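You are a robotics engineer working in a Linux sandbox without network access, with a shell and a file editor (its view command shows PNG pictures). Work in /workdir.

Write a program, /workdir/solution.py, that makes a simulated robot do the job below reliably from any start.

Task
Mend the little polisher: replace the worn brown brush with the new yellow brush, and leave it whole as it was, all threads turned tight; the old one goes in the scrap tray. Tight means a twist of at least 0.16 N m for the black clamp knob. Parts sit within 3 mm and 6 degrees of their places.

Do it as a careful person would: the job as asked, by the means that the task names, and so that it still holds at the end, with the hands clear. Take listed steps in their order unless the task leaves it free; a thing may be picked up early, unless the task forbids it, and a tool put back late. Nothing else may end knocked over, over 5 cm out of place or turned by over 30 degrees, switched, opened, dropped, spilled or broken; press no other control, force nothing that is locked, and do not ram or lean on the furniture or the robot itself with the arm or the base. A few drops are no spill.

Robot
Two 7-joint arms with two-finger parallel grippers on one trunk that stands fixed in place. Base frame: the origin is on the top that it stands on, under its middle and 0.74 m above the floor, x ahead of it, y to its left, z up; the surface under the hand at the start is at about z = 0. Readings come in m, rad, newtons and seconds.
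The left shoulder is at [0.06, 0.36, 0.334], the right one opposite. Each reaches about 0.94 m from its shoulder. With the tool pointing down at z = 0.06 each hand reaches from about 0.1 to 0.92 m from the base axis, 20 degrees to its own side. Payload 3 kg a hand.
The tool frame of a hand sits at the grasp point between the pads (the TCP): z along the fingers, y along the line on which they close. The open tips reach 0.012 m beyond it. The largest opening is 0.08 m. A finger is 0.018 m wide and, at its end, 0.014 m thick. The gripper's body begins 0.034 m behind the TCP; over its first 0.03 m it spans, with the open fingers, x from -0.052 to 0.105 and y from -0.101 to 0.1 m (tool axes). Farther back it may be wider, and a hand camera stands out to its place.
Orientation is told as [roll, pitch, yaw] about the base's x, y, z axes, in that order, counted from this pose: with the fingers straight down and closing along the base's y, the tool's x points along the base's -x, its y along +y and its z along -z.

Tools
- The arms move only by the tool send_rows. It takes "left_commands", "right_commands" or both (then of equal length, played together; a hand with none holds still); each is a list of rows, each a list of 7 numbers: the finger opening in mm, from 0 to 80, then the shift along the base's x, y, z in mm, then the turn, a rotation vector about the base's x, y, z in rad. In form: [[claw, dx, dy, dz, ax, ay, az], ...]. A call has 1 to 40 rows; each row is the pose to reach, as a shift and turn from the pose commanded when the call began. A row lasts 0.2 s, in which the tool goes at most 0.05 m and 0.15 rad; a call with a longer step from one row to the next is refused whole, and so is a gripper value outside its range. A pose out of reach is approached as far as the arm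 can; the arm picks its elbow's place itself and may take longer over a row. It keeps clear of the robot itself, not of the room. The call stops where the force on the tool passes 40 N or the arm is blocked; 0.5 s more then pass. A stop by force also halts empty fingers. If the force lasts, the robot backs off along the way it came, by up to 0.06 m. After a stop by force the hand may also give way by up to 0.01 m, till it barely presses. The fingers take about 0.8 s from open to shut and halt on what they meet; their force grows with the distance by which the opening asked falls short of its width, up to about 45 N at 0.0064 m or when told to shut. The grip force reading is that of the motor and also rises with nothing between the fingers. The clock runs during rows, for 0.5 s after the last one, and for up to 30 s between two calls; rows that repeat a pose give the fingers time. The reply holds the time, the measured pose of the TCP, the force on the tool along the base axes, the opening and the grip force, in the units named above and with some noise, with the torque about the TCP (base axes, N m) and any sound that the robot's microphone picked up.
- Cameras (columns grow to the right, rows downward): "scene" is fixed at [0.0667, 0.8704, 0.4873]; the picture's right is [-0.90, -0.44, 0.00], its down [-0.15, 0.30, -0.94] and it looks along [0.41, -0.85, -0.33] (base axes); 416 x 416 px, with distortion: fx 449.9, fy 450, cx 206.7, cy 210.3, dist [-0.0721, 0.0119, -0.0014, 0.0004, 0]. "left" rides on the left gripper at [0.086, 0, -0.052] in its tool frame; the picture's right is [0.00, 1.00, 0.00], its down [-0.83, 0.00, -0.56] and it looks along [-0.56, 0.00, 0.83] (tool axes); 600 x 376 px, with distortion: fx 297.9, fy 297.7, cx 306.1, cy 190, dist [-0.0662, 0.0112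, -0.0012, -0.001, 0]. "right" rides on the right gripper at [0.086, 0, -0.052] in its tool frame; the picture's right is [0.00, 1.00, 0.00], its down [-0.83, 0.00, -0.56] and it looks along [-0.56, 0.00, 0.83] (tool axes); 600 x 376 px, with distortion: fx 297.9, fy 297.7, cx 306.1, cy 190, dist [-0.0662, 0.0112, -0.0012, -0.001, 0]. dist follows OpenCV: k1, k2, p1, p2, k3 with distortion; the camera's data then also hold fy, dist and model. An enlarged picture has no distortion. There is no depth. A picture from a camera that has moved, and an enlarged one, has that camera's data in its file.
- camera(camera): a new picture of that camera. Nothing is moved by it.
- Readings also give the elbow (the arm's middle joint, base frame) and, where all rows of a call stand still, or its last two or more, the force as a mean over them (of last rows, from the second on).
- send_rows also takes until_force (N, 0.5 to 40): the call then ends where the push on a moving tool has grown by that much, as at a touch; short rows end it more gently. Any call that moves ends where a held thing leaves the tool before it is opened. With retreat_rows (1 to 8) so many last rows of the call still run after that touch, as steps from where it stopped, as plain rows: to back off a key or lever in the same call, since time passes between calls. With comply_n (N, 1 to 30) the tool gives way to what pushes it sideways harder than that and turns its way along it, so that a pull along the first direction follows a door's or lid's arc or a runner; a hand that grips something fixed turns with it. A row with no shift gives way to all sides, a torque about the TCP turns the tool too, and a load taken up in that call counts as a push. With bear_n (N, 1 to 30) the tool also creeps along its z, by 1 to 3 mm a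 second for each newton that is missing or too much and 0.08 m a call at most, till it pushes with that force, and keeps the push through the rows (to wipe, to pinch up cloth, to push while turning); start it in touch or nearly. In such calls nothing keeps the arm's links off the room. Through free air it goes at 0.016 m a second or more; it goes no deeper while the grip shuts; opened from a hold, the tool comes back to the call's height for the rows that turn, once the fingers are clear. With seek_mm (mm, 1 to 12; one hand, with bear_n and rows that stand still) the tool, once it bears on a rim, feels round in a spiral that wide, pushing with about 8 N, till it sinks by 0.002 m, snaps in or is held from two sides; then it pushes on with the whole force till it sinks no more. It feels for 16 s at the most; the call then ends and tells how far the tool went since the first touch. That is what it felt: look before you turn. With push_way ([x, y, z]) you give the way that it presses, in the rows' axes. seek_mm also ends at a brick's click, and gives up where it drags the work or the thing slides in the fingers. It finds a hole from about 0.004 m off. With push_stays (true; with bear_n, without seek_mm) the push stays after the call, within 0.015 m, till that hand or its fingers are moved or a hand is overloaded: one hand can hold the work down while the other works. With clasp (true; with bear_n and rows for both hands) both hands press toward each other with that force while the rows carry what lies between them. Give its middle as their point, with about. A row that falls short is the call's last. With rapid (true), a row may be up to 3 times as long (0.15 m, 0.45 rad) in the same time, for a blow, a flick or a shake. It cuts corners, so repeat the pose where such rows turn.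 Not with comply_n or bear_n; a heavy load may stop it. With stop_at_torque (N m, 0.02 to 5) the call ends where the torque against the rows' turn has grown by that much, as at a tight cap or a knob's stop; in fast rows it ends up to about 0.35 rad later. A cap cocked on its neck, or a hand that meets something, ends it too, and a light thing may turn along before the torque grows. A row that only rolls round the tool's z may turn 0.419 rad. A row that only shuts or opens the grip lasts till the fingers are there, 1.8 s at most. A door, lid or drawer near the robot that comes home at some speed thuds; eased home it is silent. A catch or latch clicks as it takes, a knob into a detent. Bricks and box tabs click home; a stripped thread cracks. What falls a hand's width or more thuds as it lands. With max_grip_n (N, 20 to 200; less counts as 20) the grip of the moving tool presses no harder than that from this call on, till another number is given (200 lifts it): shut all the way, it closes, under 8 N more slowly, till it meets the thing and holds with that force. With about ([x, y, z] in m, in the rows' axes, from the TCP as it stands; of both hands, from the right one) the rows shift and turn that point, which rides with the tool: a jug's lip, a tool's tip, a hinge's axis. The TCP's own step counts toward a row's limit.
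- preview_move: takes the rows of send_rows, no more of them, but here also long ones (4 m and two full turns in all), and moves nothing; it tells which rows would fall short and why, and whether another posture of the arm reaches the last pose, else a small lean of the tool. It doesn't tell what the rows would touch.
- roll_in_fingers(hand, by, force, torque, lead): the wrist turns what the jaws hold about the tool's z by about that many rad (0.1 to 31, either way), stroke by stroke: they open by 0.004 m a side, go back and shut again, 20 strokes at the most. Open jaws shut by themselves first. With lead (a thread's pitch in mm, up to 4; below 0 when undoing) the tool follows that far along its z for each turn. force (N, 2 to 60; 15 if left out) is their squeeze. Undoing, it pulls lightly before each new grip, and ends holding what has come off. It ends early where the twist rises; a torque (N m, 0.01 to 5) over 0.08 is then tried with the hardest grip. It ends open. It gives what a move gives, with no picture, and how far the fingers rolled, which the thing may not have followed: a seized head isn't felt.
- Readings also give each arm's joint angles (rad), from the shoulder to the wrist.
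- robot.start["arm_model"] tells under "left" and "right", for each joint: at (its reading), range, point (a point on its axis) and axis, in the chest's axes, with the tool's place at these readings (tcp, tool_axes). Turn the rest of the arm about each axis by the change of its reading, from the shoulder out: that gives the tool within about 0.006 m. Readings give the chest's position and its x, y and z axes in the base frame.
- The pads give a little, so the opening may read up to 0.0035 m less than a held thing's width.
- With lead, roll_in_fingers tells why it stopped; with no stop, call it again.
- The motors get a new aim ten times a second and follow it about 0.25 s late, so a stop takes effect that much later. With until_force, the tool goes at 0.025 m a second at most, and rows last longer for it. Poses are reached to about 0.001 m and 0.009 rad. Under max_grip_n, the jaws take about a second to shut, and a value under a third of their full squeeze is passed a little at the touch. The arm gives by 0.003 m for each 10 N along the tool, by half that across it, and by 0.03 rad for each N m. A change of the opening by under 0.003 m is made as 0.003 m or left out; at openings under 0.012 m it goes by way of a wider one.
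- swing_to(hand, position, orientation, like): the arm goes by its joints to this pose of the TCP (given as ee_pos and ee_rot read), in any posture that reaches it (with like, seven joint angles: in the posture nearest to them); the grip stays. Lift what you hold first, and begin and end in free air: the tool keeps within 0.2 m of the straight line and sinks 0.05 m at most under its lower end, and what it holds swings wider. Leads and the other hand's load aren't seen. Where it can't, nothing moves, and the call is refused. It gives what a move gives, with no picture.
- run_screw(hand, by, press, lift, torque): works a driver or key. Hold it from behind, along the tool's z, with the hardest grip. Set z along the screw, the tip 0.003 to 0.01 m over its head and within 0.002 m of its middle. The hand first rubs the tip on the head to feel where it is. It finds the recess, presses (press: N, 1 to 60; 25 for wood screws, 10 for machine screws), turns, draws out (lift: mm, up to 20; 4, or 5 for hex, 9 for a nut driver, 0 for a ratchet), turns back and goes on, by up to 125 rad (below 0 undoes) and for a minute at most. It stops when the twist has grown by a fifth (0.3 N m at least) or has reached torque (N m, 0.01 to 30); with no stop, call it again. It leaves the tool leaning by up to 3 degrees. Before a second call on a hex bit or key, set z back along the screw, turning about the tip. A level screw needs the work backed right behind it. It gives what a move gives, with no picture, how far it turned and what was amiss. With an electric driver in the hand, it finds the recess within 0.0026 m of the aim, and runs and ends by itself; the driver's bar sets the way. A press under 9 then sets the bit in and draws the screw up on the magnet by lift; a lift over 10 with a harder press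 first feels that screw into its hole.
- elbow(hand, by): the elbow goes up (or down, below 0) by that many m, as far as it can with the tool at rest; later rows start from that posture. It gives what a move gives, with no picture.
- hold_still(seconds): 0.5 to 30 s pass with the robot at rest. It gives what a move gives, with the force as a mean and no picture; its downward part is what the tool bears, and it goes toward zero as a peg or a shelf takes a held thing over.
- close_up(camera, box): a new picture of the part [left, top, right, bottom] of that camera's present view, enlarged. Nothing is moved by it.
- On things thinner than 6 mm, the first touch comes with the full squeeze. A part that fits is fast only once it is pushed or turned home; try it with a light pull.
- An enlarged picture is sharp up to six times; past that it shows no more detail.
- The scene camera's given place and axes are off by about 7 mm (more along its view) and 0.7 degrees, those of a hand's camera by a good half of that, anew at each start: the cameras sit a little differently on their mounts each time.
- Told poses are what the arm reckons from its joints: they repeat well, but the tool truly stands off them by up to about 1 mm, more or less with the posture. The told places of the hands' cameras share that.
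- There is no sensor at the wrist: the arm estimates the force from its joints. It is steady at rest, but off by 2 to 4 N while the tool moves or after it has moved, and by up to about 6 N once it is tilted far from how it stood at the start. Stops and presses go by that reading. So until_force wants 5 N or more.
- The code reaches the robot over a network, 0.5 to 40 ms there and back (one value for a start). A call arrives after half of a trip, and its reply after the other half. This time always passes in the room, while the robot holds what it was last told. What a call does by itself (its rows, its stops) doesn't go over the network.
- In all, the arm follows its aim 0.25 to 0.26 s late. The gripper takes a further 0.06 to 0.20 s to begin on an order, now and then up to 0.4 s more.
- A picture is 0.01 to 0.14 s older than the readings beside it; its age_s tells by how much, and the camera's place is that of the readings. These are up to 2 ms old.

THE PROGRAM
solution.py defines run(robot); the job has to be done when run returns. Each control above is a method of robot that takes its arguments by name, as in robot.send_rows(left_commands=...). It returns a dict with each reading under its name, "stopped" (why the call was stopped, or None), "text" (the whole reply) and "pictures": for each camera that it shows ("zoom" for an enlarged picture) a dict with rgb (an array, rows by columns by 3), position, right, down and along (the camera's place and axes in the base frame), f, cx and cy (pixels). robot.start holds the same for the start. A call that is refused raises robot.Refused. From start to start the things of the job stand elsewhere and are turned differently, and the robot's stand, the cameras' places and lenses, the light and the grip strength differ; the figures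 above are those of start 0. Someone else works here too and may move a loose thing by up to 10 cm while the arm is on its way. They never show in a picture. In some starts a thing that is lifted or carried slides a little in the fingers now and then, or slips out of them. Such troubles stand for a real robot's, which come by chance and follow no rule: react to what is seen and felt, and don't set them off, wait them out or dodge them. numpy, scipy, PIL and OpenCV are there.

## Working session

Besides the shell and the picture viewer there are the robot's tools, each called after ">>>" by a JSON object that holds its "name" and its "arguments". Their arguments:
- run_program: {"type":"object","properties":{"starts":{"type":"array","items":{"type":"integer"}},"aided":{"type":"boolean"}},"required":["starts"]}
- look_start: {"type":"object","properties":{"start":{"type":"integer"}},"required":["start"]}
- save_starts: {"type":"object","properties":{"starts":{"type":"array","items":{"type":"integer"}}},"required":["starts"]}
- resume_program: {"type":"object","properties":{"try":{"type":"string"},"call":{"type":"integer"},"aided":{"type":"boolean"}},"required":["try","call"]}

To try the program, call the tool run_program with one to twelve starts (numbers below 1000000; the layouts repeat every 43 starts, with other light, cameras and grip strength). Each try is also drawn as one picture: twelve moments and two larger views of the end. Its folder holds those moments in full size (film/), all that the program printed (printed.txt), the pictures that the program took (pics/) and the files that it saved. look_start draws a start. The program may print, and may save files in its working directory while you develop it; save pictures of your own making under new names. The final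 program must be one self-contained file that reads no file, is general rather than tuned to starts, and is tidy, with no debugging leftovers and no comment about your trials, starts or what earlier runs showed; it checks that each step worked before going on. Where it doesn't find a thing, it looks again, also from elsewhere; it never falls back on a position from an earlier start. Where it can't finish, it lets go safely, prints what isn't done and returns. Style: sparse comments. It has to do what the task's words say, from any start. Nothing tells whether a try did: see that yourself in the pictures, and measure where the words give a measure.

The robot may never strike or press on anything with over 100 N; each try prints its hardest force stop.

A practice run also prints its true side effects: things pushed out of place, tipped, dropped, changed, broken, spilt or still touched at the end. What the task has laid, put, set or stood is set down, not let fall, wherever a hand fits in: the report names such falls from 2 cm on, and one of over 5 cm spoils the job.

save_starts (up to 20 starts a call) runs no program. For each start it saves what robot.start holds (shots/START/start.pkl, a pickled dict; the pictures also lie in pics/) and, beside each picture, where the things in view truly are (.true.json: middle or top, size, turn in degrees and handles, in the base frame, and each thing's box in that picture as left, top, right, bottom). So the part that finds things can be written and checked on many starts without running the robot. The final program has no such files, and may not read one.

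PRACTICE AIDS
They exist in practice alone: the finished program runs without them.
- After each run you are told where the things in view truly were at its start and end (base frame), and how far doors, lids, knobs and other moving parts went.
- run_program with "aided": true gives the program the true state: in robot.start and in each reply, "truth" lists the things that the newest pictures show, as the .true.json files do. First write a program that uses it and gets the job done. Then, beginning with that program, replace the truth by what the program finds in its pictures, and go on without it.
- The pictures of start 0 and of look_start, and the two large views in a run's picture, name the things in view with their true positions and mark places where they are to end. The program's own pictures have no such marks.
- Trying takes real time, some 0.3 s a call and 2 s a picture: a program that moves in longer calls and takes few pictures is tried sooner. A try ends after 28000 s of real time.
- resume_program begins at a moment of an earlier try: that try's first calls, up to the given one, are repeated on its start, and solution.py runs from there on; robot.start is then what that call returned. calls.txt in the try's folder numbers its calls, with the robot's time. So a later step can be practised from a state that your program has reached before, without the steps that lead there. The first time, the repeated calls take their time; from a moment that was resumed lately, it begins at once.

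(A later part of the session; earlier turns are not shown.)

```bash
cd /workdir; ls dev; wc -l dev/[a-e]_*.py; cat dev/build.sh; cat dev/e_job.py
```

```text
a_head.py
b_kin.py
bak1
bak2
bak3
bak4
build.sh
c_see.py
cam.py
check.py
d_arm.py
debug.py
drop.py
e1.py
e10.py
e2.py
e3.py
e4.py
e5.py
e6.py
e7.py
e8.py
e9.py
e_job.py
ev.py
exp_lib.py
fake.py
good_048.py
kin.py
lg.sh
lib.py
model0.py
mont.py
off.py
reach.py
restore.py
sub.py
t1.py
x1.py
x10.py
x11.py
x12.py
x13.py
x14.py
x2.py
x3.py
x4.py
x5.py
x6.py
x7.py
x8.py
x9.py
  236 dev/a_head.py
   55 dev/b_kin.py
  238 dev/c_see.py
  303 dev/d_arm.py
  604 dev/e_job.py
 1436 total
#!/bin/bash
cd /workdir
cat dev/a_head.py dev/b_kin.py dev/c_see.py dev/d_arm.py dev/e_job.py $@ > solution.py
python3 -c "import ast;ast.parse(open('/workdir/solution.py').read())"
class Job:
    def __init__(self, robot):
        state = dict(robot.start)
        self.arms = [Arm(robot, name, state) for name in ('left', 'right')]
        self.stack = [WORN, *OVER_THE_BRUSH]
        self.spots = {}
        self.floors = {}
        self.room = None
        self.decoys = []
        self.tight = True

    # What is where

    def seat(self, part):
        """Height of a part's foot on the spindle."""
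        under = self.stack[:self.stack.index(part)] if part in self.stack else self.stack
        return COLLAR_TOP + sum(p.height for p in under) + 0.001 * (part is KNOB)

    def other(self, arm):
        return next(each for each in self.arms if each is not arm)

    def home(self, part):
        if part in self.stack:
            return BASE
        return TRAY if self.floors.get(part) == TRAY_FLOOR else None

    def body(self, thing):
        """The solids that make up a thing where it stands."""
        x, y, yaw = self.spots[thing]
        if thing is BASE:
            return [Solid(x, y, yaw, 0.087, 0.067, 0, BASE_TOP), post((x, y), 0.01, SPINDLE_TOP + 0.005),
                    post((x, y), 0.047 if self.stack else 0.02, self.seat(None))]
        if thing is TRAY:
            return [Solid(x, y, yaw, 0.075, 0.065, 0, 0.022)]
        if thing is LEAFLET:
            ridge = at((x, y), 0) + 0.17 * heading(yaw)
            return [Solid(*ridge[:2], yaw, 0.17, 0.21, 0.008, 0.29, taper=0.577)]
        return [post((x, y), thing.radius, self.floors[thing] + thing.height)]

    def bodies(self, *but):
        return [solid for thing in self.spots if thing not in but for solid in self.body(thing)]

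    def solids(self, arm, but=None):
        """What an arm has to keep clear of while the other one rests."""
        solids = [*FIXTURES, *self.bodies(but)]
        for each in self.arms:
            x, y, _ = each.chain.shoulder
            solids += [post((x, y), 0.07, 0.14), post((x, y), 0.058, 0.4), Solid(x - 0.07, y, 0, 0.08, 0.1, 0, 0.04)]
            if each is not arm:
                solids += [Solid(x, y, each.rest_yaw, 0, 0.07, 0.06, 0.75),
                           Solid(*each.rest_point[:2], each.rest_yaw, 0.16, 0, 0.1, 0.75, 0.39)]
        return solids

    def lies(self, thing, fallen):
        """How a thing may lie, each with the height of its floor and the solids that it can't be in."""
        if not isinstance(thing, Part):
            return [(thing, 0.0, [])]
        taken = [*FIXTURES, *self.bodies(thing, TRAY if thing is WORN else None), *self.decoys]
        if not fallen:
            return [(thing, 0.0, taken)]
        ways = (thing, *TUMBLED[thing])
        on_table = [(lie, 0.0, taken) for lie in ways]
        tall = [solid for solid in taken if solid.top > BASE_TOP]
        tall += [post(self.spots[part], 0.02, 1) for part in self.floors if part is not thing]
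        if thing in WHEELS:
            return on_table + [(PERCHED[thing], PERCH, tall)]
        return on_table + [(lie, BASE_TOP, tall) for lie in ways if lie.rims]

    def inset(self, spot, thing):
        return -distance([self.body(thing)[0]._replace(top=1)], at(spot, 0))

    def find(self, thing, views, middle, reach, fallen=False):
        """Note where the views show a thing near the middle; returns whether they do."""
        for lie, floor, taken in self.lies(thing, fallen):
            spot = search(views, lie, middle, reach, floor, taken)
            if spot is None:
                continue
            # A gleam on the polisher's top can have a part's colours, but not its rims.
            if floor == BASE_TOP and (self.inset(spot, BASE) < 0 or fit_lying(views[0], lie, spot, floor)[1] < 0.45):
                continue
            self.spots[thing] = spot
            if isinstance(thing, Part):
                self.floors[thing] = TRAY_FLOOR if thing is WORN and self.inset(spot, TRAY) > 0.045 else floor
            return True
        return False

    def notice(self, view):
        """Follow things that no longer show where they were."""
        for thing, spot in list(self.spots.items()):
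            seen, right = np.ravel(votes([view], thing, spot[None], self.floors.get(thing, 0.0)))
            if seen > 0.9 and right < (thing.least - 0.2) * seen and self.home(thing) is not TRAY:
                self.find(thing, [view], spot, (0.12, 0.12))

    def survey(self):
        views = []
        for arm in self.arms:
            arm.release(80)
            arm.glide(at(arm.aim, max(arm.aim[2], 0.40)))
            arm.rest()
        for arm in self.arms:
            for _ in range(3):
                mount, share = mount_by_pads(arm.look(mask=False), arm.mount)
                if share > 0.6:
                    arm.mount = mount
                    break
                arm.swing(arm.aim + 0.03 * UP, stance(0.4 * arm.side, 0.5))
            else:
                raise Trouble(f"the {arm.name} camera doesn't show the fingers")
            views.append(arm.look())
        missing = [BASE, TRAY, LEAFLET, YELLOW]
        for point in ((0.42, 0.18, 0.45), (0.48, 0.38, 0.45), (0.32, 0.12, 0.5)):
            for arm in self.arms:
                arm.swing(np.array(point) * [1, arm.side, 1], stance(0, 0.6))
                views.append(arm.look())
                arm.rest()
            missing = [thing for thing in missing if not self.find(thing, views, (0.32, 0), (0.32, 0.68))]
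            if not missing:
                break
        if set(missing) - {LEAFLET}:
            raise Trouble("can't find the " + ', '.join(thing.name for thing in missing))
        cells = lattice(np.arange(0, 0.7, 0.005), np.arange(-0.8, 0.8, 0.005), [0.0]).reshape(140, -1, 3)
        free = np.any([view.read(view.colours, view.pixels(cells), smooth=False) >> TABLE & 1 for view in views], 0)
        room = 0.005 * ndimage.distance_transform_edt(np.pad(free, 1))[1:-1, 1:-1]
        self.room = cells[::5, ::5].reshape(-1, 3), room[::5, ::5].ravel()

    def hunt(self, arm, thing, middle):
        """Look for a thing from higher up and from all sides."""
        self.activate(arm)
        lookouts = [at(middle, 0.38) + reach * heading(yaw) for reach, yaw in
                    ((0.1, 0), (0.2, 1.2), (0.2, -1.2), (0.12, 2.6), (0.12, -2.6))]
        for point in lookouts + [np.array([0.42, y * arm.side, 0.45]) for y in (0.18, 0.4, -0.05)]:
            merit, yaw = self.approach(arm, point, [point[2]], 0.6)
            if merit > 0:
                self.travel(arm, point, yaw, 0.6)
                if self.find(thing, [arm.look_past()], point, (0.35, 0.35), fallen=True):
                    return True
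        return False

    def locate(self, arm, part, middle):
        """Find a loose part from where the hand is, or else from elsewhere."""
        view = arm.look()
        if not (self.find(part, [view], middle, (0.13, 0.13), fallen=True)
                or any(self.hunt(each, part, middle) for each in (arm, self.other(arm)))):
            raise Trouble(f"can't find the {part.name}")
        self.notice(view)

    # Getting there

    def approach(self, arm, xy, heights, lean, but=None, yaws=None, standoff=0.0):
        """The best yaw to work at a place from, with its merit."""
        turns = span(2.4, 0.15) if yaws is None else wrap(yaws - arm.bearing(xy))
        yaws = arm.bearing(xy) + turns
        each = np.repeat(yaws, len(heights))
        points = np.tile([at(xy, z) for z in heights], (len(turns), 1)) - standoff * heading(each)
        merits = arm.merit(points, stance(each, lean), self.solids(arm, but)).reshape(len(turns), -1).min(1)
        merits[np.abs(turns) > 2.45] = -1
        for point, yaw in arm.blocked:
            merits[(np.abs(wrap(yaws - yaw)) < 0.4) & (apart(point, xy) < 0.025)] = -1
        best = (np.tanh(merits) - 0.04 * np.abs(turns)).argmax()
        return merits[best], yaws[best]

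    def site(self, arm, part, thing, lean=None):
        """Merit and yaw for handling a part on the spindle, in the tray or where it lies."""
        foot = self.seat(part) if thing is BASE else TRAY_FLOOR if thing is TRAY else self.floors[part]
        heights = (*np.linspace(foot + part.grip, TRAVEL, 4), HIGH)
        return self.approach(arm, self.spots[thing], heights, part.lean if lean is None else lean, but=thing)

    def serves(self, arm, part, goal):
        return arm.calibrated and self.site(arm, part, goal)[0] > 0

    def parking(self, arm, part):
        """A free place for the held part, from where it can be brought to its goal, and the yaw to set it down."""
        fetcher = arm if self.serves(arm, part, TRAY if part is WORN else BASE) else self.other(arm)
        visits = dict.fromkeys([(arm, round(arm.level, 1)), (fetcher, round(part.lean, 1) if arm.lie is part else 0.0)])
        cells, room = self.room
        room = np.minimum(room, distance(self.solids(arm), cells)) - part.radius
        stretch = np.maximum(apart(cells.T, arm.chain.shoulder), 0.6)
        from_mast = np.minimum(apart(cells.T, (0, 0)), 0.25)
        cost = apart(cells.T, arm.aim) + 2 * (stretch - from_mast) - 3 * np.minimum(room, 0.06)
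        places, tried = [], []
        for i in np.argsort(cost):
            if len(places) >= 20 or len(tried) >= 120:
                break
            if room[i] > 0.025 and all(apart(cells[i], other) > 0.03 for other in tried):
                tried.append(cells[i])
                merits, yaws = zip(*(self.approach(each, cells[i], (part.grip, 0.12, TRAVEL, HIGH), lean,
                                                   yaws=span(3.1, 0.3)) for each, lean in visits))
                if min(merits) > 0.1:
                    turn = abs(yaws[0] - arm.bearing(cells[i]))
                    places.append((cost[i] + 0.04 * turn - 0.3 * min(*merits, 0.7), i, yaws[0]))
        if not places:
            raise Trouble(f'there is no free place for the {part.name}')
        _, i, yaw = min(places)
        return cells[i], yaw

    def travel(self, arm, point, yaw, lean):
        """Go to a pose: just over the spindle's height if that way is clear, else high up."""
        points, rots = arm.route(point, yaw, lean, TRAVEL)
        high = points[:, 2] >= TRAVEL - 1e-6
        merits = arm.merit(points[high], rots[high], self.solids(arm))
        if merits.min() > np.clip(min(merits[0], merits[-1]), 0, 0.4) - 0.05:
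            arm.raise_elbow()
            if not arm.follow(points, rots, settle=1):
                return
        if arm.vault(point, yaw, lean):
            arm.baulk(point, yaw)

    def activate(self, arm):
        self.other(arm).rest()

    def choose(self, part, goal):
        """The arm and lean to take a part with, and the goal; None for it if the part has to be parked on the way."""
        source = BASE if part in self.stack else part

        def score(arm, lean, end, least):
            merit = min(self.site(arm, part, place, lean)[0] for place in (source, end) if place)
            if merit <= least or not arm.calibrated and BASE in (source, end):
                return 0
            reach = 0 if end or least else min(apart(self.spots[source], arm.chain.shoulder), 0.45)
            return min(merit - least, 0.7) + 0.1 * (not arm.resting) + 2 * reach

        ways = [([part.lean], goal, 0), ([part.lean], None, 0)]
        ways += [([0.0, LEAN / 2, LEAN], None, least) for least in (0, -0.2) if source is part]
        for leans, end, least in ways:
            scores = {(arm, lean): score(arm, lean, end, least) for arm in self.arms for lean in leans}
            arm, lean = max(scores, key=scores.get)
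            if scores[arm, lean] > 0:
                self.activate(arm)
                return arm, lean, end
        if source is part:
            # It may be something else that only looks like the part.
            self.decoys.append(post(self.spots[part], 0.02, 1))
            if any(self.hunt(arm, part, self.spots[part]) for arm in self.arms):
                raise Again
        raise Trouble(f'neither arm can reach the {part.name}')

    # Measuring

    def calibrate(self, arm):
        """Find how the camera sits, from the buffing wheel as seen on the way down to it."""
        self.activate(arm)
        arm.release(80)
        for _ in range(4):
            heights = (0.34, 0.275, 0.215)
            merit, yaw = self.approach(arm, self.spots[BASE], heights, LEAN, but=BASE)
            if merit <= 0:
                return
            spot = self.spots[BASE]
            try:
                self.travel(arm, at(spot, heights[0]), yaw, LEAN)
                if not self.find(BASE, [arm.look()], spot, (0.13, 0.13)):
                    self.hunt(arm, BASE, spot)
                    continue
            except Again:
                continue
            if apart(spot, self.spots[BASE]) > 0.02:
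                continue
            views = []
            for z in heights:
                arm.glide(at(self.spots[BASE], z), settle=2)
                views.append(arm.look(mask=False))
            mount, middle, share = mount_by_part(views, arm.mount, WHEEL, at(self.spots[BASE], self.seat(CREAM)))
            if share > 0.45:
                arm.mount, arm.calibrated = mount, True
                self.spots[BASE][:2] = middle
                return

    def measure_spindle(self, view):
        """Note where the view shows the spindle; returns whether it does."""
        part = COLLAR if not self.stack else WHEEL if KNOB in self.stack else self.stack[-1]
        z = part.grip + (COLLAR_TOP if not self.stack else self.seat(CREAM if part is WHEEL else part))
        spot = self.spots[BASE]
        params, share = fit(view, part, at(spot, z), (0.003, 0.003, 0, 0, 0, 0))
        seen = search([view], HALF_HIDDEN_BASE, spot, (0.13, 0.13))
        if seen is not None and share < 0.6:
            # A fit that bears out the known place needs fewer edges.
            share += 0.1 * (apart(seen, spot) < 0.015 and np.linalg.norm(params) < 0.0015)
            shift, better = fit(view, part, at(seen, z), (0.008, 0.008, 0, 0, 0, 0))
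            if better > share:
                spot, params, share = seen, shift, better
        if share > 0.38:
            self.spots[BASE] = spot + at(params, 0)
        return share > 0.38

    def lookout(self, arm, target, radius, yaw, lean):
        """Go where a ring on the target shows beside the held part."""
        view = arm.look_past()
        axes = stance(yaw) @ TOOL_DOWN
        shifts = lattice((0, 0.06, 0.11, 0.16, 0.22), (0, -0.08, 0.08, -0.15, 0.15, -0.22, 0.22), (0, 0.06))
        points = at(target, TRAVEL) + shifts[np.argsort(np.linalg.norm(shifts * [1, 1.5, 2], axis=1))] @ axes.T
        rots = stance(np.full(len(points), yaw), lean)
        merits = np.minimum(*(arm.merit(p, rots, self.solids(arm)) for p in (points, points * [1, 1, 0] + HIGH * UP)))
        scores = []
        for point, merit in zip(points, merits):
            view.place(point, rots[0], arm.mount)
            free = merit > 0.2 and all(apart(point, other) > 0.025 for other, _ in arm.blocked)
            scores.append(free * view.shows(view.pixels(target + circle(radius, 0, 16))).mean())
        self.travel(arm, points[np.argmax(scores)], yaw, lean)
        return arm.look_past()

    def reach_spindle(self, arm, part):
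        """Come near the spindle and measure it; returns the yaw to work there from."""
        for _ in range(4):
            spot = self.spots[BASE]
            merit, yaw = self.site(arm, part, BASE)
            if merit <= 0:
                break
            if arm.held:
                view = self.lookout(arm, at(spot, self.seat(part)), 0.028, yaw, part.lean)
            else:
                self.travel(arm, at(spot, TRAVEL), self.site(arm, FLANGE, BASE)[1] if part is KNOB else yaw, LEAN)
                view = arm.look()
            if not self.measure_spindle(view):
                self.hunt(arm, BASE, spot)
            elif apart(spot, self.spots[BASE]) < 0.012:
                self.notice(view)
                return yaw
        raise Again

    def measure_part(self, view, part):
        """Note where a close view shows a part; returns how it lies, None if that is unclear."""
        spot, floor = self.spots[part], self.floors[part]
        lies = (part, *TUMBLED[part])
        fits = [(*fit_lying(view, lie, spot, z), lie, z) for lie in lies if lie.rims for z in {floor, 0.0}]
        params, share, lie, z = max(fits, key=lambda each: each[1])
        if share > (0.56 if lie.aside else 0.42):
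            self.spots[part], self.floors[part] = at(spot + params[:3], 0.0), z
            return lie
        for lie in lies:
            seen = search([view], lie, spot, (0.015, 0.015), floor)
            if seen is not None:
                self.spots[part] = seen
                return lie
        return None

    # Handling

    def lift(self, arm, clear):
        """Draw the held part straight up till the TCP is at the clear height."""
        for _ in range(4):
            if not arm.feel(clear, 14, step=0.01):
                return
            arm.glide(arm.aim + at(np.clip(arm.reading('wrist_force') * 1e-4, -5e-4, 5e-4), -0.001))
        arm.feel(self.seat(arm.held) + arm.held.grip - 0.002, 8)
        arm.release()
        raise Again

    def straddle(self, arm, part, yaw, foot):
        """Bring the open fingers round a part on the spindle; returns False if they land on something."""
        self.travel(arm, at(self.spots[BASE], TRAVEL), yaw, part.lean)
        return arm.descend(foot + part.grip, step=0.01)

    def take_off(self, arm, part):
        arm.release()
        if not self.straddle(arm, part, self.reach_spindle(arm, part), self.seat(part)):
            raise Again
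        if part is KNOB:
            self.tight = False
            if not arm.spin(self.spots[BASE], 36):
                raise Again
            if not any('come off' in arm.roll(-12)[0] for _ in range(8)):
                raise Trouble("the knob doesn't come off")
        if not arm.grasp(part):
            raise Again
        self.lift(arm, SPINDLE_TOP + part.grip + 0.008)
        self.stack.remove(part)

    def pick_up(self, arm, part, lean):
        """Take a part from the table; returns whether it is held fit to go on to its goal."""
        arm.release()
        spot = self.spots[part]
        self.travel(arm, at(spot, TRAVEL), self.site(arm, part, part, lean)[1], lean)
        self.locate(arm, part, spot)
        if apart(spot, self.spots[part]) > 0.015 or apart(spot, arm.aim) > 0.015:
            raise Again
        arm.move(at(self.spots[part], self.floors[part] + part.grip + 0.06), settle=2)
        view = arm.look()
        seen = self.measure_part(view, part)
        if not seen:
            self.notice(view)
        lie, spot, floor = seen or part, self.spots[part], self.floors[part]
        if apart(spot, arm.aim) > 0.025:
            raise Again
        if lie is part:
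            arm.move(at(spot, floor + part.grip + (0.04 if seen else 0.06)))
        else:
            self.reach_tumbled(arm, part, lie)
        level = arm.descend(lie.grip + floor * (floor != PERCH))
        if not (level and arm.pinch_rim(part, lie) if lie.aside else arm.grasp(part, lie)):
            if not level:
                arm.blocked.append((spot, arm.yaw))
            elif not seen:
                self.decoys.append(post(spot, 0.01, 1))
            arm.glide(arm.aim + 0.03 * UP)
            raise Again
        del self.spots[part], self.floors[part]
        arm.move(arm.aim + 0.03 * UP, step=0.008)
        if not lie.rims:
            # Set down at another lean, it tips over on to a face.
            arm.level = LEAN - arm.level
        elif lie is not part and arm.level < 0.1:
            self.hand_over(arm)
        return seen is part and level and floor == 0

    def reach_tumbled(self, arm, part, lie):
        """Bring the open fingers over a part that isn't upright, if possible from straight above."""
        spot, z = self.spots[part], self.floors[part] + lie.grip
        along_axis = [] if lie.rims else [spot[2] + np.array([0, np.pi])]
        standoff, leans = (STANDOFF, [0.0]) if lie.aside else (0.0, [0.0, LEAN, LEAN / 2])
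        for least, yaws, lean in product((0, -0.2), [*along_axis, None], leans):
            merit, yaw = self.approach(arm, spot, (z, TRAVEL, HIGH), lean, part, yaws, standoff)
            if merit > least:
                arm.release(1000 * lie.width + 25)
                self.travel(arm, at(spot, z + 0.04) - standoff * heading(yaw), yaw, lean)
                return
        arm.blocked += [(spot, yaw) for yaw in span(3.2, 0.7)]
        raise Again

    def hand_over(self, giver):
        """Turn the held part over: the other hand takes it from the far end."""
        taker, part, lie = self.other(giver), giver.held, giver.lie
        out, yaw = np.array([0, taker.side, 0]), taker.side * np.pi / 2
        far_end = MEETING - lie.aside * UP + (lie.grip + part.grip - part.height) * out
        sideways = stance(yaw, np.pi / 2)
        taker.release(62)
        if (giver.follow(*giver.route(MEETING, -yaw, np.pi / 2, MEETING[2]))
                or taker.follow(*taker.route(far_end + 0.1 * out, yaw, np.pi / 2, MEETING[2]))
                or taker.glide(taker.aim, sideways @ Rot.from_euler('z', yaw).as_matrix(), swivel=0.3)):
            raise Trouble(f"the hands can't meet to turn the {part.name} over")
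        taker.glide(far_end, step=0.01, until_force=8)
        if taker.grasp(part):
            taker.level = 0.0
            giver.release(80)
        giver.glide(MEETING - 0.1 * out + lie.aside * UP)
        taker.glide(MEETING + 0.1 * out)
        taker.glide(taker.aim, sideways, swivel=0.3)

    def set_down(self, arm, xy, floor, yaw):
        """Returns False, with the part still held, if something is in the way."""
        part = arm.held
        z = floor + arm.lie.grip
        self.travel(arm, at(xy, z + 0.04), yaw, arm.level)
        arm.feel(z + 0.01, 6)
        if arm.touch(z - 0.005) > z + 0.018:
            arm.glide(at(xy, TRAVEL))
            return False
        arm.release(max(55, arm.opening + 25))
        self.spots[part], self.floors[part] = at(xy, 0.0), floor
        arm.glide(at(xy, z + 0.04), step=0.015)
        arm.glide(at(xy, TRAVEL), settle=1)
        self.locate(arm, part, xy)
        return True

    def park(self, arm):
        self.activate(arm)
        for _ in range(3):
            cell, yaw = self.parking(arm, arm.held)
            if self.set_down(arm, cell, 0.0, yaw):
                return
            cells, room = self.room
            room[:] = np.minimum(room, np.linalg.norm(cells - cell, axis=1) - 0.08)
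        raise Trouble(f'there is no free place for the {arm.held.name}')

    def scrap(self, arm, part):
        for _ in range(4):
            spot = self.spots[TRAY]
            merit, yaw = self.site(arm, part, TRAY)
            if merit <= 0:
                break
            view = self.lookout(arm, at(spot, 0.01), 0.075, yaw, part.lean)
            if not self.find(TRAY, [view], spot, (0.13, 0.13)):
                self.hunt(arm, TRAY, spot)
            elif apart(spot, self.spots[TRAY]) < 0.02 and self.set_down(arm, self.spots[TRAY], TRAY_FLOOR, yaw):
                return
        raise Again

    def put_on(self, arm, part):
        yaw = self.reach_spindle(arm, part)
        clear = SPINDLE_TOP + part.grip + 0.008
        arm.move(at(self.spots[BASE], clear), stance(yaw, part.lean), settle=1)
        offset = 0.0 if part is KNOB else arm.in_fingers()
        if offset is None:
            raise Again
        arm.move(at(self.spots[BASE], clear - 0.003) - offset * heading(yaw), step=0.004, settle=1)
        if not (arm.catch_tip() if part is KNOB else arm.slide_on(self.seat(part) + part.grip)):
            self.lift(arm, clear)
            raise Again
        arm.release()
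        self.stack.append(part)
        if part is KNOB:
            self.tighten(arm)
        else:
            arm.feel(SPINDLE_TOP + 0.02, 12, step=0.02)

    def tighten(self, arm):
        """Screw the knob down, and feel with shut fingers whether it has come down all the way."""
        if not arm.spin(self.spots[BASE], -30):
            raise Slip(arm)
        top, firm = self.seat(KNOB) + KNOB.height, False
        for _ in range(8):
            stopped, rolled = arm.roll(15, torque=TWIST)
            if firm and 'twist' in stopped and rolled < 2:
                break
            firm = 'twist' in stopped
            arm.glide(at(self.spots[BASE], self.seat(KNOB) + KNOB.grip - 0.001))
        else:
            raise Trouble("the knob doesn't come tight")
        arm.release(60)
        arm.glide(at(self.spots[BASE], top + 0.025))
        arm.fingers(0)
        self.tight = abs(arm.touch(top + 0.008) - 0.012 - top) < 0.002
        arm.glide(at(arm.aim, TRAVEL))

    def recover(self, part, arm, lost):
        """Find a part that has slipped: feel for it on the spindle if it was lost there, else look for it."""
        self.activate(arm)
        arm.release()
        arm.feel(max(arm.aim[2], TRAVEL), 12, step=0.02)
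        if part in self.stack:
            self.stack.remove(part)
        if apart(lost, self.spots[BASE]) < 0.03:
            yaw, foot = self.site(arm, part, BASE)[1], KNOB_ON_TIP if part is KNOB else self.seat(part)
            if any(self.straddle(arm, part, yaw, foot) for _ in range(2)) and arm.grasp(part):
                self.stack.append(part)
            arm.release()
            arm.feel(SPINDLE_TOP + 0.03, 12, step=0.02)
        if part not in self.stack:
            self.locate(arm, part, lost)

    def carry(self, part, goal):
        arm, lean, goal = self.choose(part, goal)
        if part in self.stack:
            self.take_off(arm, part)
        elif not self.pick_up(arm, part, lean):
            return
        if goal is BASE:
            self.put_on(arm, part)
        elif goal is TRAY:
            self.scrap(arm, part)

    def bring(self, part, goal):
        """Bring a part to the goal: the spindle (BASE), the TRAY, or anywhere on the table (None)."""
        slip, self.decoys = None, []
        for arm in self.arms:
            arm.blocked.clear()
        for _ in range(20):
            holders = [arm for arm in self.arms if arm.held]
            try:
                if slip:
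                    self.recover(part, *slip)
                    slip = None
                elif holders:
                    self.park(holders[0])
                elif self.home(part) is not goal or part is KNOB and goal is BASE and not self.tight:
                    self.carry(part, goal)
                else:
                    return
            except Again:
                continue
            except Slip as event:
                print(f'The {part.name} has slipped from the fingers.')
                slip = event.args[0], event.args[0].pos
        raise Trouble(f"the {part.name} can't be brought to its place")

    def mend(self):
        self.survey()
        for arm in sorted(self.arms, key=lambda arm: apart(arm.chain.shoulder, self.spots[BASE])):
            self.calibrate(arm)
        for part in reversed(OVER_THE_BRUSH):
            self.bring(part, None)
        self.bring(WORN, TRAY)
        for part in (YELLOW, *OVER_THE_BRUSH):
            self.bring(part, BASE)

    def withdraw(self):
        """Put down what is still held and take the hands clear."""
        for arm in sorted(self.arms, key=lambda arm: arm.resting):
            with suppress(Trouble):
                if arm.held:
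                    self.park(arm)
            with suppress(Trouble):
                if arm.held:
                    arm.feel(0.0, 6)
                arm.release(max(55, arm.opening))
            with suppress(Trouble):
                arm.rest()

    def undone(self):
        steps = {'put the worn brush in the tray': self.home(WORN) is TRAY,
                 **{f'fit the {part.name}': part in self.stack and WORN not in self.stack
                    for part in (YELLOW, *OVER_THE_BRUSH)},
                 'tighten the knob': self.tight and WORN not in self.stack}
        return [step for step, done in steps.items() if not done]


def run(robot):
    job = Job(robot)
    try:
        job.mend()
        print('The polisher is mended.')
    except Trouble as trouble:
        print(f'Stopped: {trouble}. Not done: {", ".join(job.undone())}.')
    finally:
        job.withdraw()
```

```bash
cd /workdir; cat dev/d_arm.py; cat dev/b_kin.py
```

```text
class Arm:
    """One arm with its gripper and camera; aim and aim_rot are the pose last commanded."""

    def __init__(self, robot, name, state):
        self.robot, self.name, self.state = robot, name, state
        self.chain = Chain(state['arm_model'][name], np.array(state['chest position']))
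        self.side = np.sign(self.chain.shoulder[1])
        self.rest_yaw = 1.3 * self.side
        self.rest_point = at(self.chain.shoulder, 0.42) + 0.24 * heading(self.rest_yaw)
        self.opening = min(80.0, 1000 * self.width)
        self.held = None
        self.lie = None  # how the held part lay when it was taken
        self.level = 0.0  # the lean at which the held part is level
        self.resting = False
        self.calibrated = False
        self.blocked = []
        self.aim, self.aim_rot = self.pos, self.rot
        camera = robot.start['pictures'][name]
        axes = np.array([camera['right'], camera['down'], camera['along']]).T
        self.mount = np.r_[(camera['position'] - self.pos) @ self.rot, Rot.from_matrix(self.rot.T @ axes).as_rotvec()]

    def reading(self, key):
        return np.array(self.state[f'{self.name}_{key}'], float)

    @property
    def pos(self):
        return self.reading('ee_pos')

    @property
    def rot(self):
        return Rot.from_euler('xyz', self.reading('ee_rot')).as_matrix() @ TOOL_DOWN

    @property
    def width(self):
        return float(self.reading('width'))

    @property
    def yaw(self):
        return np.arctan2(-self.aim_rot[0, 1], self.aim_rot[1, 1])

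    @property
    def lean(self):
        return np.arctan2(-self.aim_rot[:, 2] @ heading(self.yaw), -self.aim_rot[2, 2])

    def call(self, tool, **options):
        try:
            reply = getattr(self.robot, tool)(**options)
        except self.robot.Refused as refusal:
            return {'stopped': f'refused: {refusal}'}
        self.state.update(reply)
        return reply

    def bearing(self, point):
        return np.arctan2(point[1] - self.chain.shoulder[1], point[0] - self.chain.shoulder[0])

    def check_hold(self, stopped):
        if self.held and ('left the tool' in (stopped or '') or self.width < self.opening / 1000 + 0.003):
            self.held = None
            raise Slip(self)

    def follow(self, points, rots, settle=0, **options):
        """Go through these poses; returns why the move was stopped, if it was."""
        self.resting = False
        for first in range(0, len(points), 22):
            p, R = points[first:first + 22], rots[first:first + 22]
            rows = np.c_[np.full(len(p), self.opening), 1000 * (p - self.aim),
                         Rot.from_matrix(R @ self.aim_rot.T).as_rotvec()].tolist()
            rows += rows[-1:] * settle * (first + 22 >= len(points))
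            stopped = self.call('send_rows', **{f'{self.name}_commands': rows}, **options)['stopped']
            self.aim, self.aim_rot = p[-1], R[-1]
            if stopped and 'as much as was asked' in stopped:
                self.aim = at(self.aim, self.pos[2])
            elif stopped or np.linalg.norm(self.pos - self.aim) > 0.006 or turn_between(self.aim_rot, self.rot) > 0.04:
                self.aim, self.aim_rot = self.pos, self.rot
                stopped = stopped or 'fell short'
            self.check_hold(stopped)
            if stopped:
                return stopped
        return None

    def glide(self, point, rot=None, step=0.03, swivel=0.12, **options):
        turn = np.zeros(3) if rot is None else Rot.from_matrix(rot @ self.aim_rot.T).as_rotvec()
        count = int(max(np.linalg.norm(point - self.aim) / step, np.linalg.norm(turn) / swivel)) + 1
        shares = np.linspace(0, 1, count + 1)[1:, None]
        return self.follow(self.aim + shares * (point - self.aim),
                           Rot.from_rotvec(shares * turn).as_matrix() @ self.aim_rot, **options)

    def move(self, point, rot=None, **options):
        """Glide to a pose that has to be reached."""
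        if self.glide(point, rot, **options):
            self.baulk(point, self.yaw)

    def feel(self, z, force, step=0.006):
        """Go straight up or down to this height; returns whether a touch stopped the hand before."""
        stopped = self.glide(at(self.aim, z), step=step, until_force=force)
        if stopped == 'fell short':
            self.baulk(self.aim, self.yaw)
        return bool(stopped)

    def touch(self, z):
        """Go down gently, to this height at most; returns the height that is reached."""
        # Noise in the force can stop the hand in free air, so a stop is tried once more.
        if self.feel(z, 6, step=0.002):
            self.feel(z, 6, step=0.002)
        return self.pos[2]

    def descend(self, z, step=0.006):
        """Go down with open fingers; returns False, with the hand eased off, if they land on something."""
        if self.feel(z, 8, step) and self.pos[2] > z + 0.002:
            self.glide(self.pos + 0.002 * UP)
            return False
        return True

    def baulk(self, point, yaw):
        """Give up a way to a place and start over from the resting posture."""
        self.blocked.append((point, yaw))
        self.rest()
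        raise Again

    def vault(self, point, yaw, lean):
        """Go high over everything to a pose; returns why that failed, if it did."""
        if self.glide(at(self.aim, max(self.aim[2], HIGH))) and self.aim[2] > TRAVEL - 0.01:
            self.glide(at(self.aim - 0.08 * heading(self.bearing(self.aim)), HIGH))
        self.raise_elbow()
        over = at(point, max(point[2], HIGH))
        stopped = self.swing(over, stance(yaw, lean))
        if stopped:
            self.unwind()
            stopped = self.swing(over, stance(yaw, lean)) and self.follow(*self.route(over, yaw, lean, HIGH))
        return stopped or self.glide(point, settle=1)

    def rest(self):
        if not self.resting and all(self.vault(self.rest_point, self.rest_yaw, LEAN) for _ in range(3)):
            raise Trouble(f"the {self.name} arm can't get out of the way")
        self.resting = True

    def fingers(self, opening):
        if abs(opening - self.opening) > 1:
            self.opening = opening
            self.follow(self.aim[None], self.aim_rot[None], settle=1)

    def grasp(self, part, lie=None):
        """Take hold of a part; opens again and returns False if nothing of its width is there."""
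        lie = lie or part
        # Short of shut, so that emptied fingers don't close on the spindle.
        self.fingers(1000 * (lie.width - lie.leeway) - 9)
        if not -lie.leeway - 0.004 <= self.width - lie.width <= 0.004:
            self.release(1000 * lie.width + 25)
            return False
        self.held, self.lie, self.level = part, lie, self.lean
        return True

    def pinch_rim(self, wheel, lie):
        """Take the wheel just ahead of the open fingers by its rim, at another place whenever it is squeezed out."""
        for turn in (0.31, -0.31) * 3:
            self.glide(self.aim + 0.014 * heading(self.yaw), step=0.003, settle=1, until_force=12)
            if self.grasp(wheel, lie):
                return True
            centre, yaw = self.aim + 0.04 * heading(self.yaw), self.yaw + turn
            self.move(centre - STANDOFF * heading(yaw), stance(yaw), step=0.006)
        return False

    def release(self, opening=55):
        self.held = None
        self.fingers(min(opening, 80))

    def swing(self, point, rot):
        """Go by the joints, in free air, to the posture with the elbow up."""
        posture = self.chain.inverse(point[None], rot[None])[0][0]
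        stopped = self.call('swing_to', hand=self.name, position=point.tolist(), like=posture.tolist(),
                            orientation=Rot.from_matrix(rot @ TOOL_DOWN).as_euler('xyz').tolist())['stopped']
        self.resting = False
        self.aim, self.aim_rot = (self.pos, self.rot) if stopped else (point, rot)
        self.check_hold(stopped)
        return stopped

    def unwind(self):
        """Turn a twisted upper arm back where it stands upright, so that the hand keeps still meanwhile."""
        if abs(self.reading('joint angles')[2]) > 1:
            points = self.aim + span(0.15, 0.01)[:, None] * heading(self.bearing(self.aim))
            postures = self.chain.inverse(points, np.tile(self.aim_rot, (len(points), 1, 1)))[0]
            self.glide(points[np.abs(postures[:, 1]).argmin()])
            self.check_hold(self.call('elbow', hand=self.name, by=0.2)['stopped'])
            self.swing(self.aim, self.aim_rot)

    def raise_elbow(self):
        """Bring the elbow back up, where the plans expect it, if it has sunk."""
        posture = self.chain.inverse(self.aim[None], self.aim_rot[None])[0]
        sunk = self.chain.forward(posture)[2][0, 3, 2] - self.reading('elbow')[2]
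        if sunk > 0.05:
            self.check_hold(self.call('elbow', hand=self.name, by=float(sunk))['stopped'])

    def spin(self, centre, angle):
        """Turn the knob anticlockwise by about this angle, following its thread; returns whether it was there."""
        way, middle, height, turned = np.sign(angle), self.yaw, self.aim[2], 0.0
        for _ in range(30):
            self.release(50)
            self.glide(at(centre, height + PITCH * turned / (2 * np.pi)))
            self.glide(self.aim, stance(middle - 1.4 * way), swivel=0.4, settle=1)
            if not self.grasp(KNOB):
                return False
            begin = wrap(self.yaw - middle)
            stroke = way * min(1.4 - way * begin, abs(angle - turned))
            stopped = self.glide(self.aim + PITCH * stroke / (2 * np.pi) * UP, stance(middle + begin + stroke),
                                 swivel=0.4, settle=1, **({} if way > 0 else {'stop_at_torque': 0.3}))
            turned += wrap(self.yaw - middle) - begin
            if abs(angle - turned) < 0.5 or stopped not in (None, 'fell short'):
                break
        self.release(50)
        self.glide(self.aim, stance(middle - 0.6 * way), swivel=0.4, settle=1)
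        return True

    def roll(self, by, **options):
        lead = np.sign(by) * 1000 * PITCH
        reply = self.call('roll_in_fingers', hand=self.name, by=by, force=25, lead=lead, **options)
        self.aim, self.aim_rot, self.opening = self.pos, self.rot, 1000 * self.width
        return reply['stopped'] or '', abs(reply.get('fingers rolled', 0))

    def slide_on(self, seat):
        """Push the held part down the spindle; returns whether it has got to its seat."""
        for _ in range(4):
            if not self.feel(seat + 0.005, 8):
                self.touch(seat - 0.004)
            if self.pos[2] < seat + 0.002:
                break
            self.glide(self.pos + at(self.pos - self.aim, 0) / 2)
        # The part may hang a little low in the fingers.
        return -0.003 < self.pos[2] - seat < 0.0095

    def dab(self, xy):
        """Touch down with the held knob at this place; returns the height of the touch."""
        self.move(at(self.aim, self.pos[2] + 0.006), step=0.004)
        self.move(at(xy, self.aim[2]), settle=1)
        return self.touch(KNOB_ON_TIP + KNOB.grip - 0.004)

    def catch_tip(self):
        """Dab the held knob round in a spiral till it sinks on to the spindle's tip; returns whether it has."""
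        middle = self.aim - 0.0005 * heading(self.yaw)
        # Well off the middle it can only land on top, which tells how low it hangs in the fingers.
        on_top = min(self.dab(middle + side * heading(self.yaw + np.pi / 2)) for side in (-0.005, 0.005))
        for k in range(19):
            sunk = on_top - self.dab(middle + 0.0006 * np.sqrt(k) * heading(2.4 * k))
            if sunk > 0.002:
                return sunk < 0.006
        return False

    def route(self, point, yaw, lean, height):
        """Poses that lead up, round the arm's own base at this height or above, and down."""
        start, end = (np.array([apart(p, self.chain.shoulder), self.bearing(p), wrap(y - self.bearing(p)), tip, p[2]])
                      for p, y, tip in ((self.aim, self.yaw, self.lean), (point, yaw, lean)))
        # The wrist may be wound by more than half a turn.
        wound = -self.chain.mirror * self.reading('joint angles')[6]
        start[2] = wound + wrap(start[2] - wound)
        keys = [start, np.r_[start[:4], max(start[4], height)], np.r_[end[:4], max(end[4], height)], end]
        legs = [end[None]]
        for a, b in zip(keys[-2::-1], keys[:0:-1]):
            out, round_, turn, tip, rise = b - a
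            length = np.linalg.norm([out, max(a[0], b[0]) * round_, rise])
            rows = max(length / 0.028, np.hypot(round_ + turn, tip) / 0.08)
            shares = np.linspace(0, np.pi, int(np.ceil(rows - 1e-6)), endpoint=False)
            legs.insert(0, a + (1 - np.cos(shares))[:, None] / 2 * (b - a))
        out, bearing, turn, tip, z = np.concatenate(legs).T
        points = at(self.chain.shoulder, 0) + out[:, None] * heading(bearing) + z[:, None] * UP
        return points, stance(bearing + turn, tip)

    def merit(self, points, rots, solids):
        """For each pose: 1 or more if it is well clear of the joints' limits and the solids, below 0 if not."""
        postures, slack = self.chain.inverse(points, rots)
        centres, radii = self.chain.balls(postures)
        room = (distance(solids, centres) - radii).min(1)
        if self.held:
            rim = points[:, None] + circle(self.held.radius, 0.01 - self.held.grip, 8)
            room = np.minimum(room, distance(solids, rim).min(1))
        return np.minimum(slack / 0.4, room / 0.03)

    def look(self, mask=True):
        view = View(self.call('camera', camera=self.name)['pictures'][self.name], self.pos, self.rot, self.mount)
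        for side in (-1, 1) if mask else ():
            pad = self.width / 2
            view.hide(lattice([-0.011, 0.011], side * (pad + np.array([0, 0.016])), [-0.008, 0.012]))
            view.hide(np.r_[lattice([-0.011, 0.011], side * (pad + np.array([0.006, 0.018])), [-0.006]),
                            lattice([-0.013, 0.013], side * (pad + np.array([0.012, 0.04])), [-0.035])])
        return view

    def look_past(self):
        """A view of the room, without what the hand holds."""
        view = self.look()
        if self.held:
            radius, grip = self.held.radius + 0.003, self.held.grip
            view.hide(np.r_[circle(radius, 0.02 - grip, 24), circle(radius, -grip, 24)] @ stance(0, self.level))
        return view

    def in_fingers(self):
        """How far the held part lies off the TCP toward the wrist; None if it has tipped in the fingers."""
        view = self.look()
        axes = view.rot @ stance(0, self.level).T
        level, share = fit(view, self.held, view.pos, (0.005, 0.001, 0, 0, 0, 0), axes, held=True)
        loose, better = fit(view, self.held, view.pos, (0.006, 0.001, 0.007, 0, 0.3, 0), axes, held=True)
        if better > max(share + 0.15, 0.5) and abs(loose[4]) > 0.08:
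            return None
        return level[0] if share > 0.33 else 0.0


class Chain:
    """Kinematics of one arm, for many postures at once."""

    def __init__(self, model, chest):
        self.zero = np.array(model['at'])
        self.low, self.high = np.array(model['range']).T
        self.point = np.array(model['point']) + chest
        self.axis = np.array(model['axis'])
        self.axis /= np.linalg.norm(self.axis, axis=1)[:, None]
        self.tcp = np.array(model['tcp']) + chest
        self.tool = Rot.from_matrix(np.array(model['tool_axes']).T).as_matrix()
        self.shoulder = self.point[0]
        self.mirror = np.sign(self.axis[0, 2])

    def forward(self, q):
        R = np.tile(np.eye(3), (len(q), 1, 1))
        t = np.zeros((len(q), 3))
        points, axes = [], []
        for j in range(7):
            points.append(R @ self.point[j] + t)
            axes.append(R @ self.axis[j])
            R = R @ Rot.from_rotvec(np.outer(q[:, j] - self.zero[j], self.axis[j])).as_matrix()
            t = points[-1] - R @ self.point[j]
        return R @ self.tcp + t, R @ self.tool, np.stack(points, 1), np.stack(axes, 1)

    def inverse(self, p, R):
        """Postures with the elbow straight up, and how far each stays from the joints' limits."""
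        out = p - 0.21 * R[:, :, 2] - self.shoulder
        bearing = np.arctan2(out[:, 1], out[:, 0])
        yaw = np.arctan2(-R[:, 0, 1], R[:, 1, 1])
        middle = (self.low[6] + self.high[6]) / 2
        q = np.tile([0, 0, 0, 2.1, 0, 1.1, 0], (len(p), 1))
        q[:, 0] = self.mirror * bearing
        q[:, 6] = middle + wrap(self.mirror * (bearing - yaw) - middle)
        free = [0, 1, 3, 4, 5, 6]
        for _ in range(20):
            tcp, tool, points, axes = self.forward(q)
            miss = np.c_[p - tcp, 0.3 * Rot.from_matrix(R @ tool.transpose(0, 2, 1)).as_rotvec()]
            J = np.concatenate([np.cross(axes, tcp[:, None] - points), 0.3 * axes], 2)[:, free]
            step = np.linalg.solve(J @ J.transpose(0, 2, 1) + 1e-4 * np.eye(6), J @ miss[..., None])[..., 0]
            q[:, free] += step / np.maximum(1, np.abs(step).max(1) / 0.4)[:, None]
            q = np.clip(q, self.low, self.high)
        slack = np.minimum(q - self.low, self.high - q).min(1)
        slack = np.minimum(slack, 0.4 * (q[:, 3] - 0.6))
        return q, np.where(np.linalg.norm(miss, axis=1) < 0.002, slack, -1.0)

    def balls(self, q):
        """Centres and radii of balls that cover the hand, the wrist and the forearm."""
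        tcp, tool, points, _ = self.forward(q)
        hand = tcp[:, None] + HAND_BALLS[:, :3] @ tool.transpose(0, 2, 1)
        shares = np.linspace(0, 1, 6)[:, None]
        arm = points[:, 4:5] * (1 - shares) + points[:, 3:4] * shares
        return np.concatenate([hand, arm], 1), np.r_[HAND_BALLS[:, 3], np.full(6, 0.08)]
```

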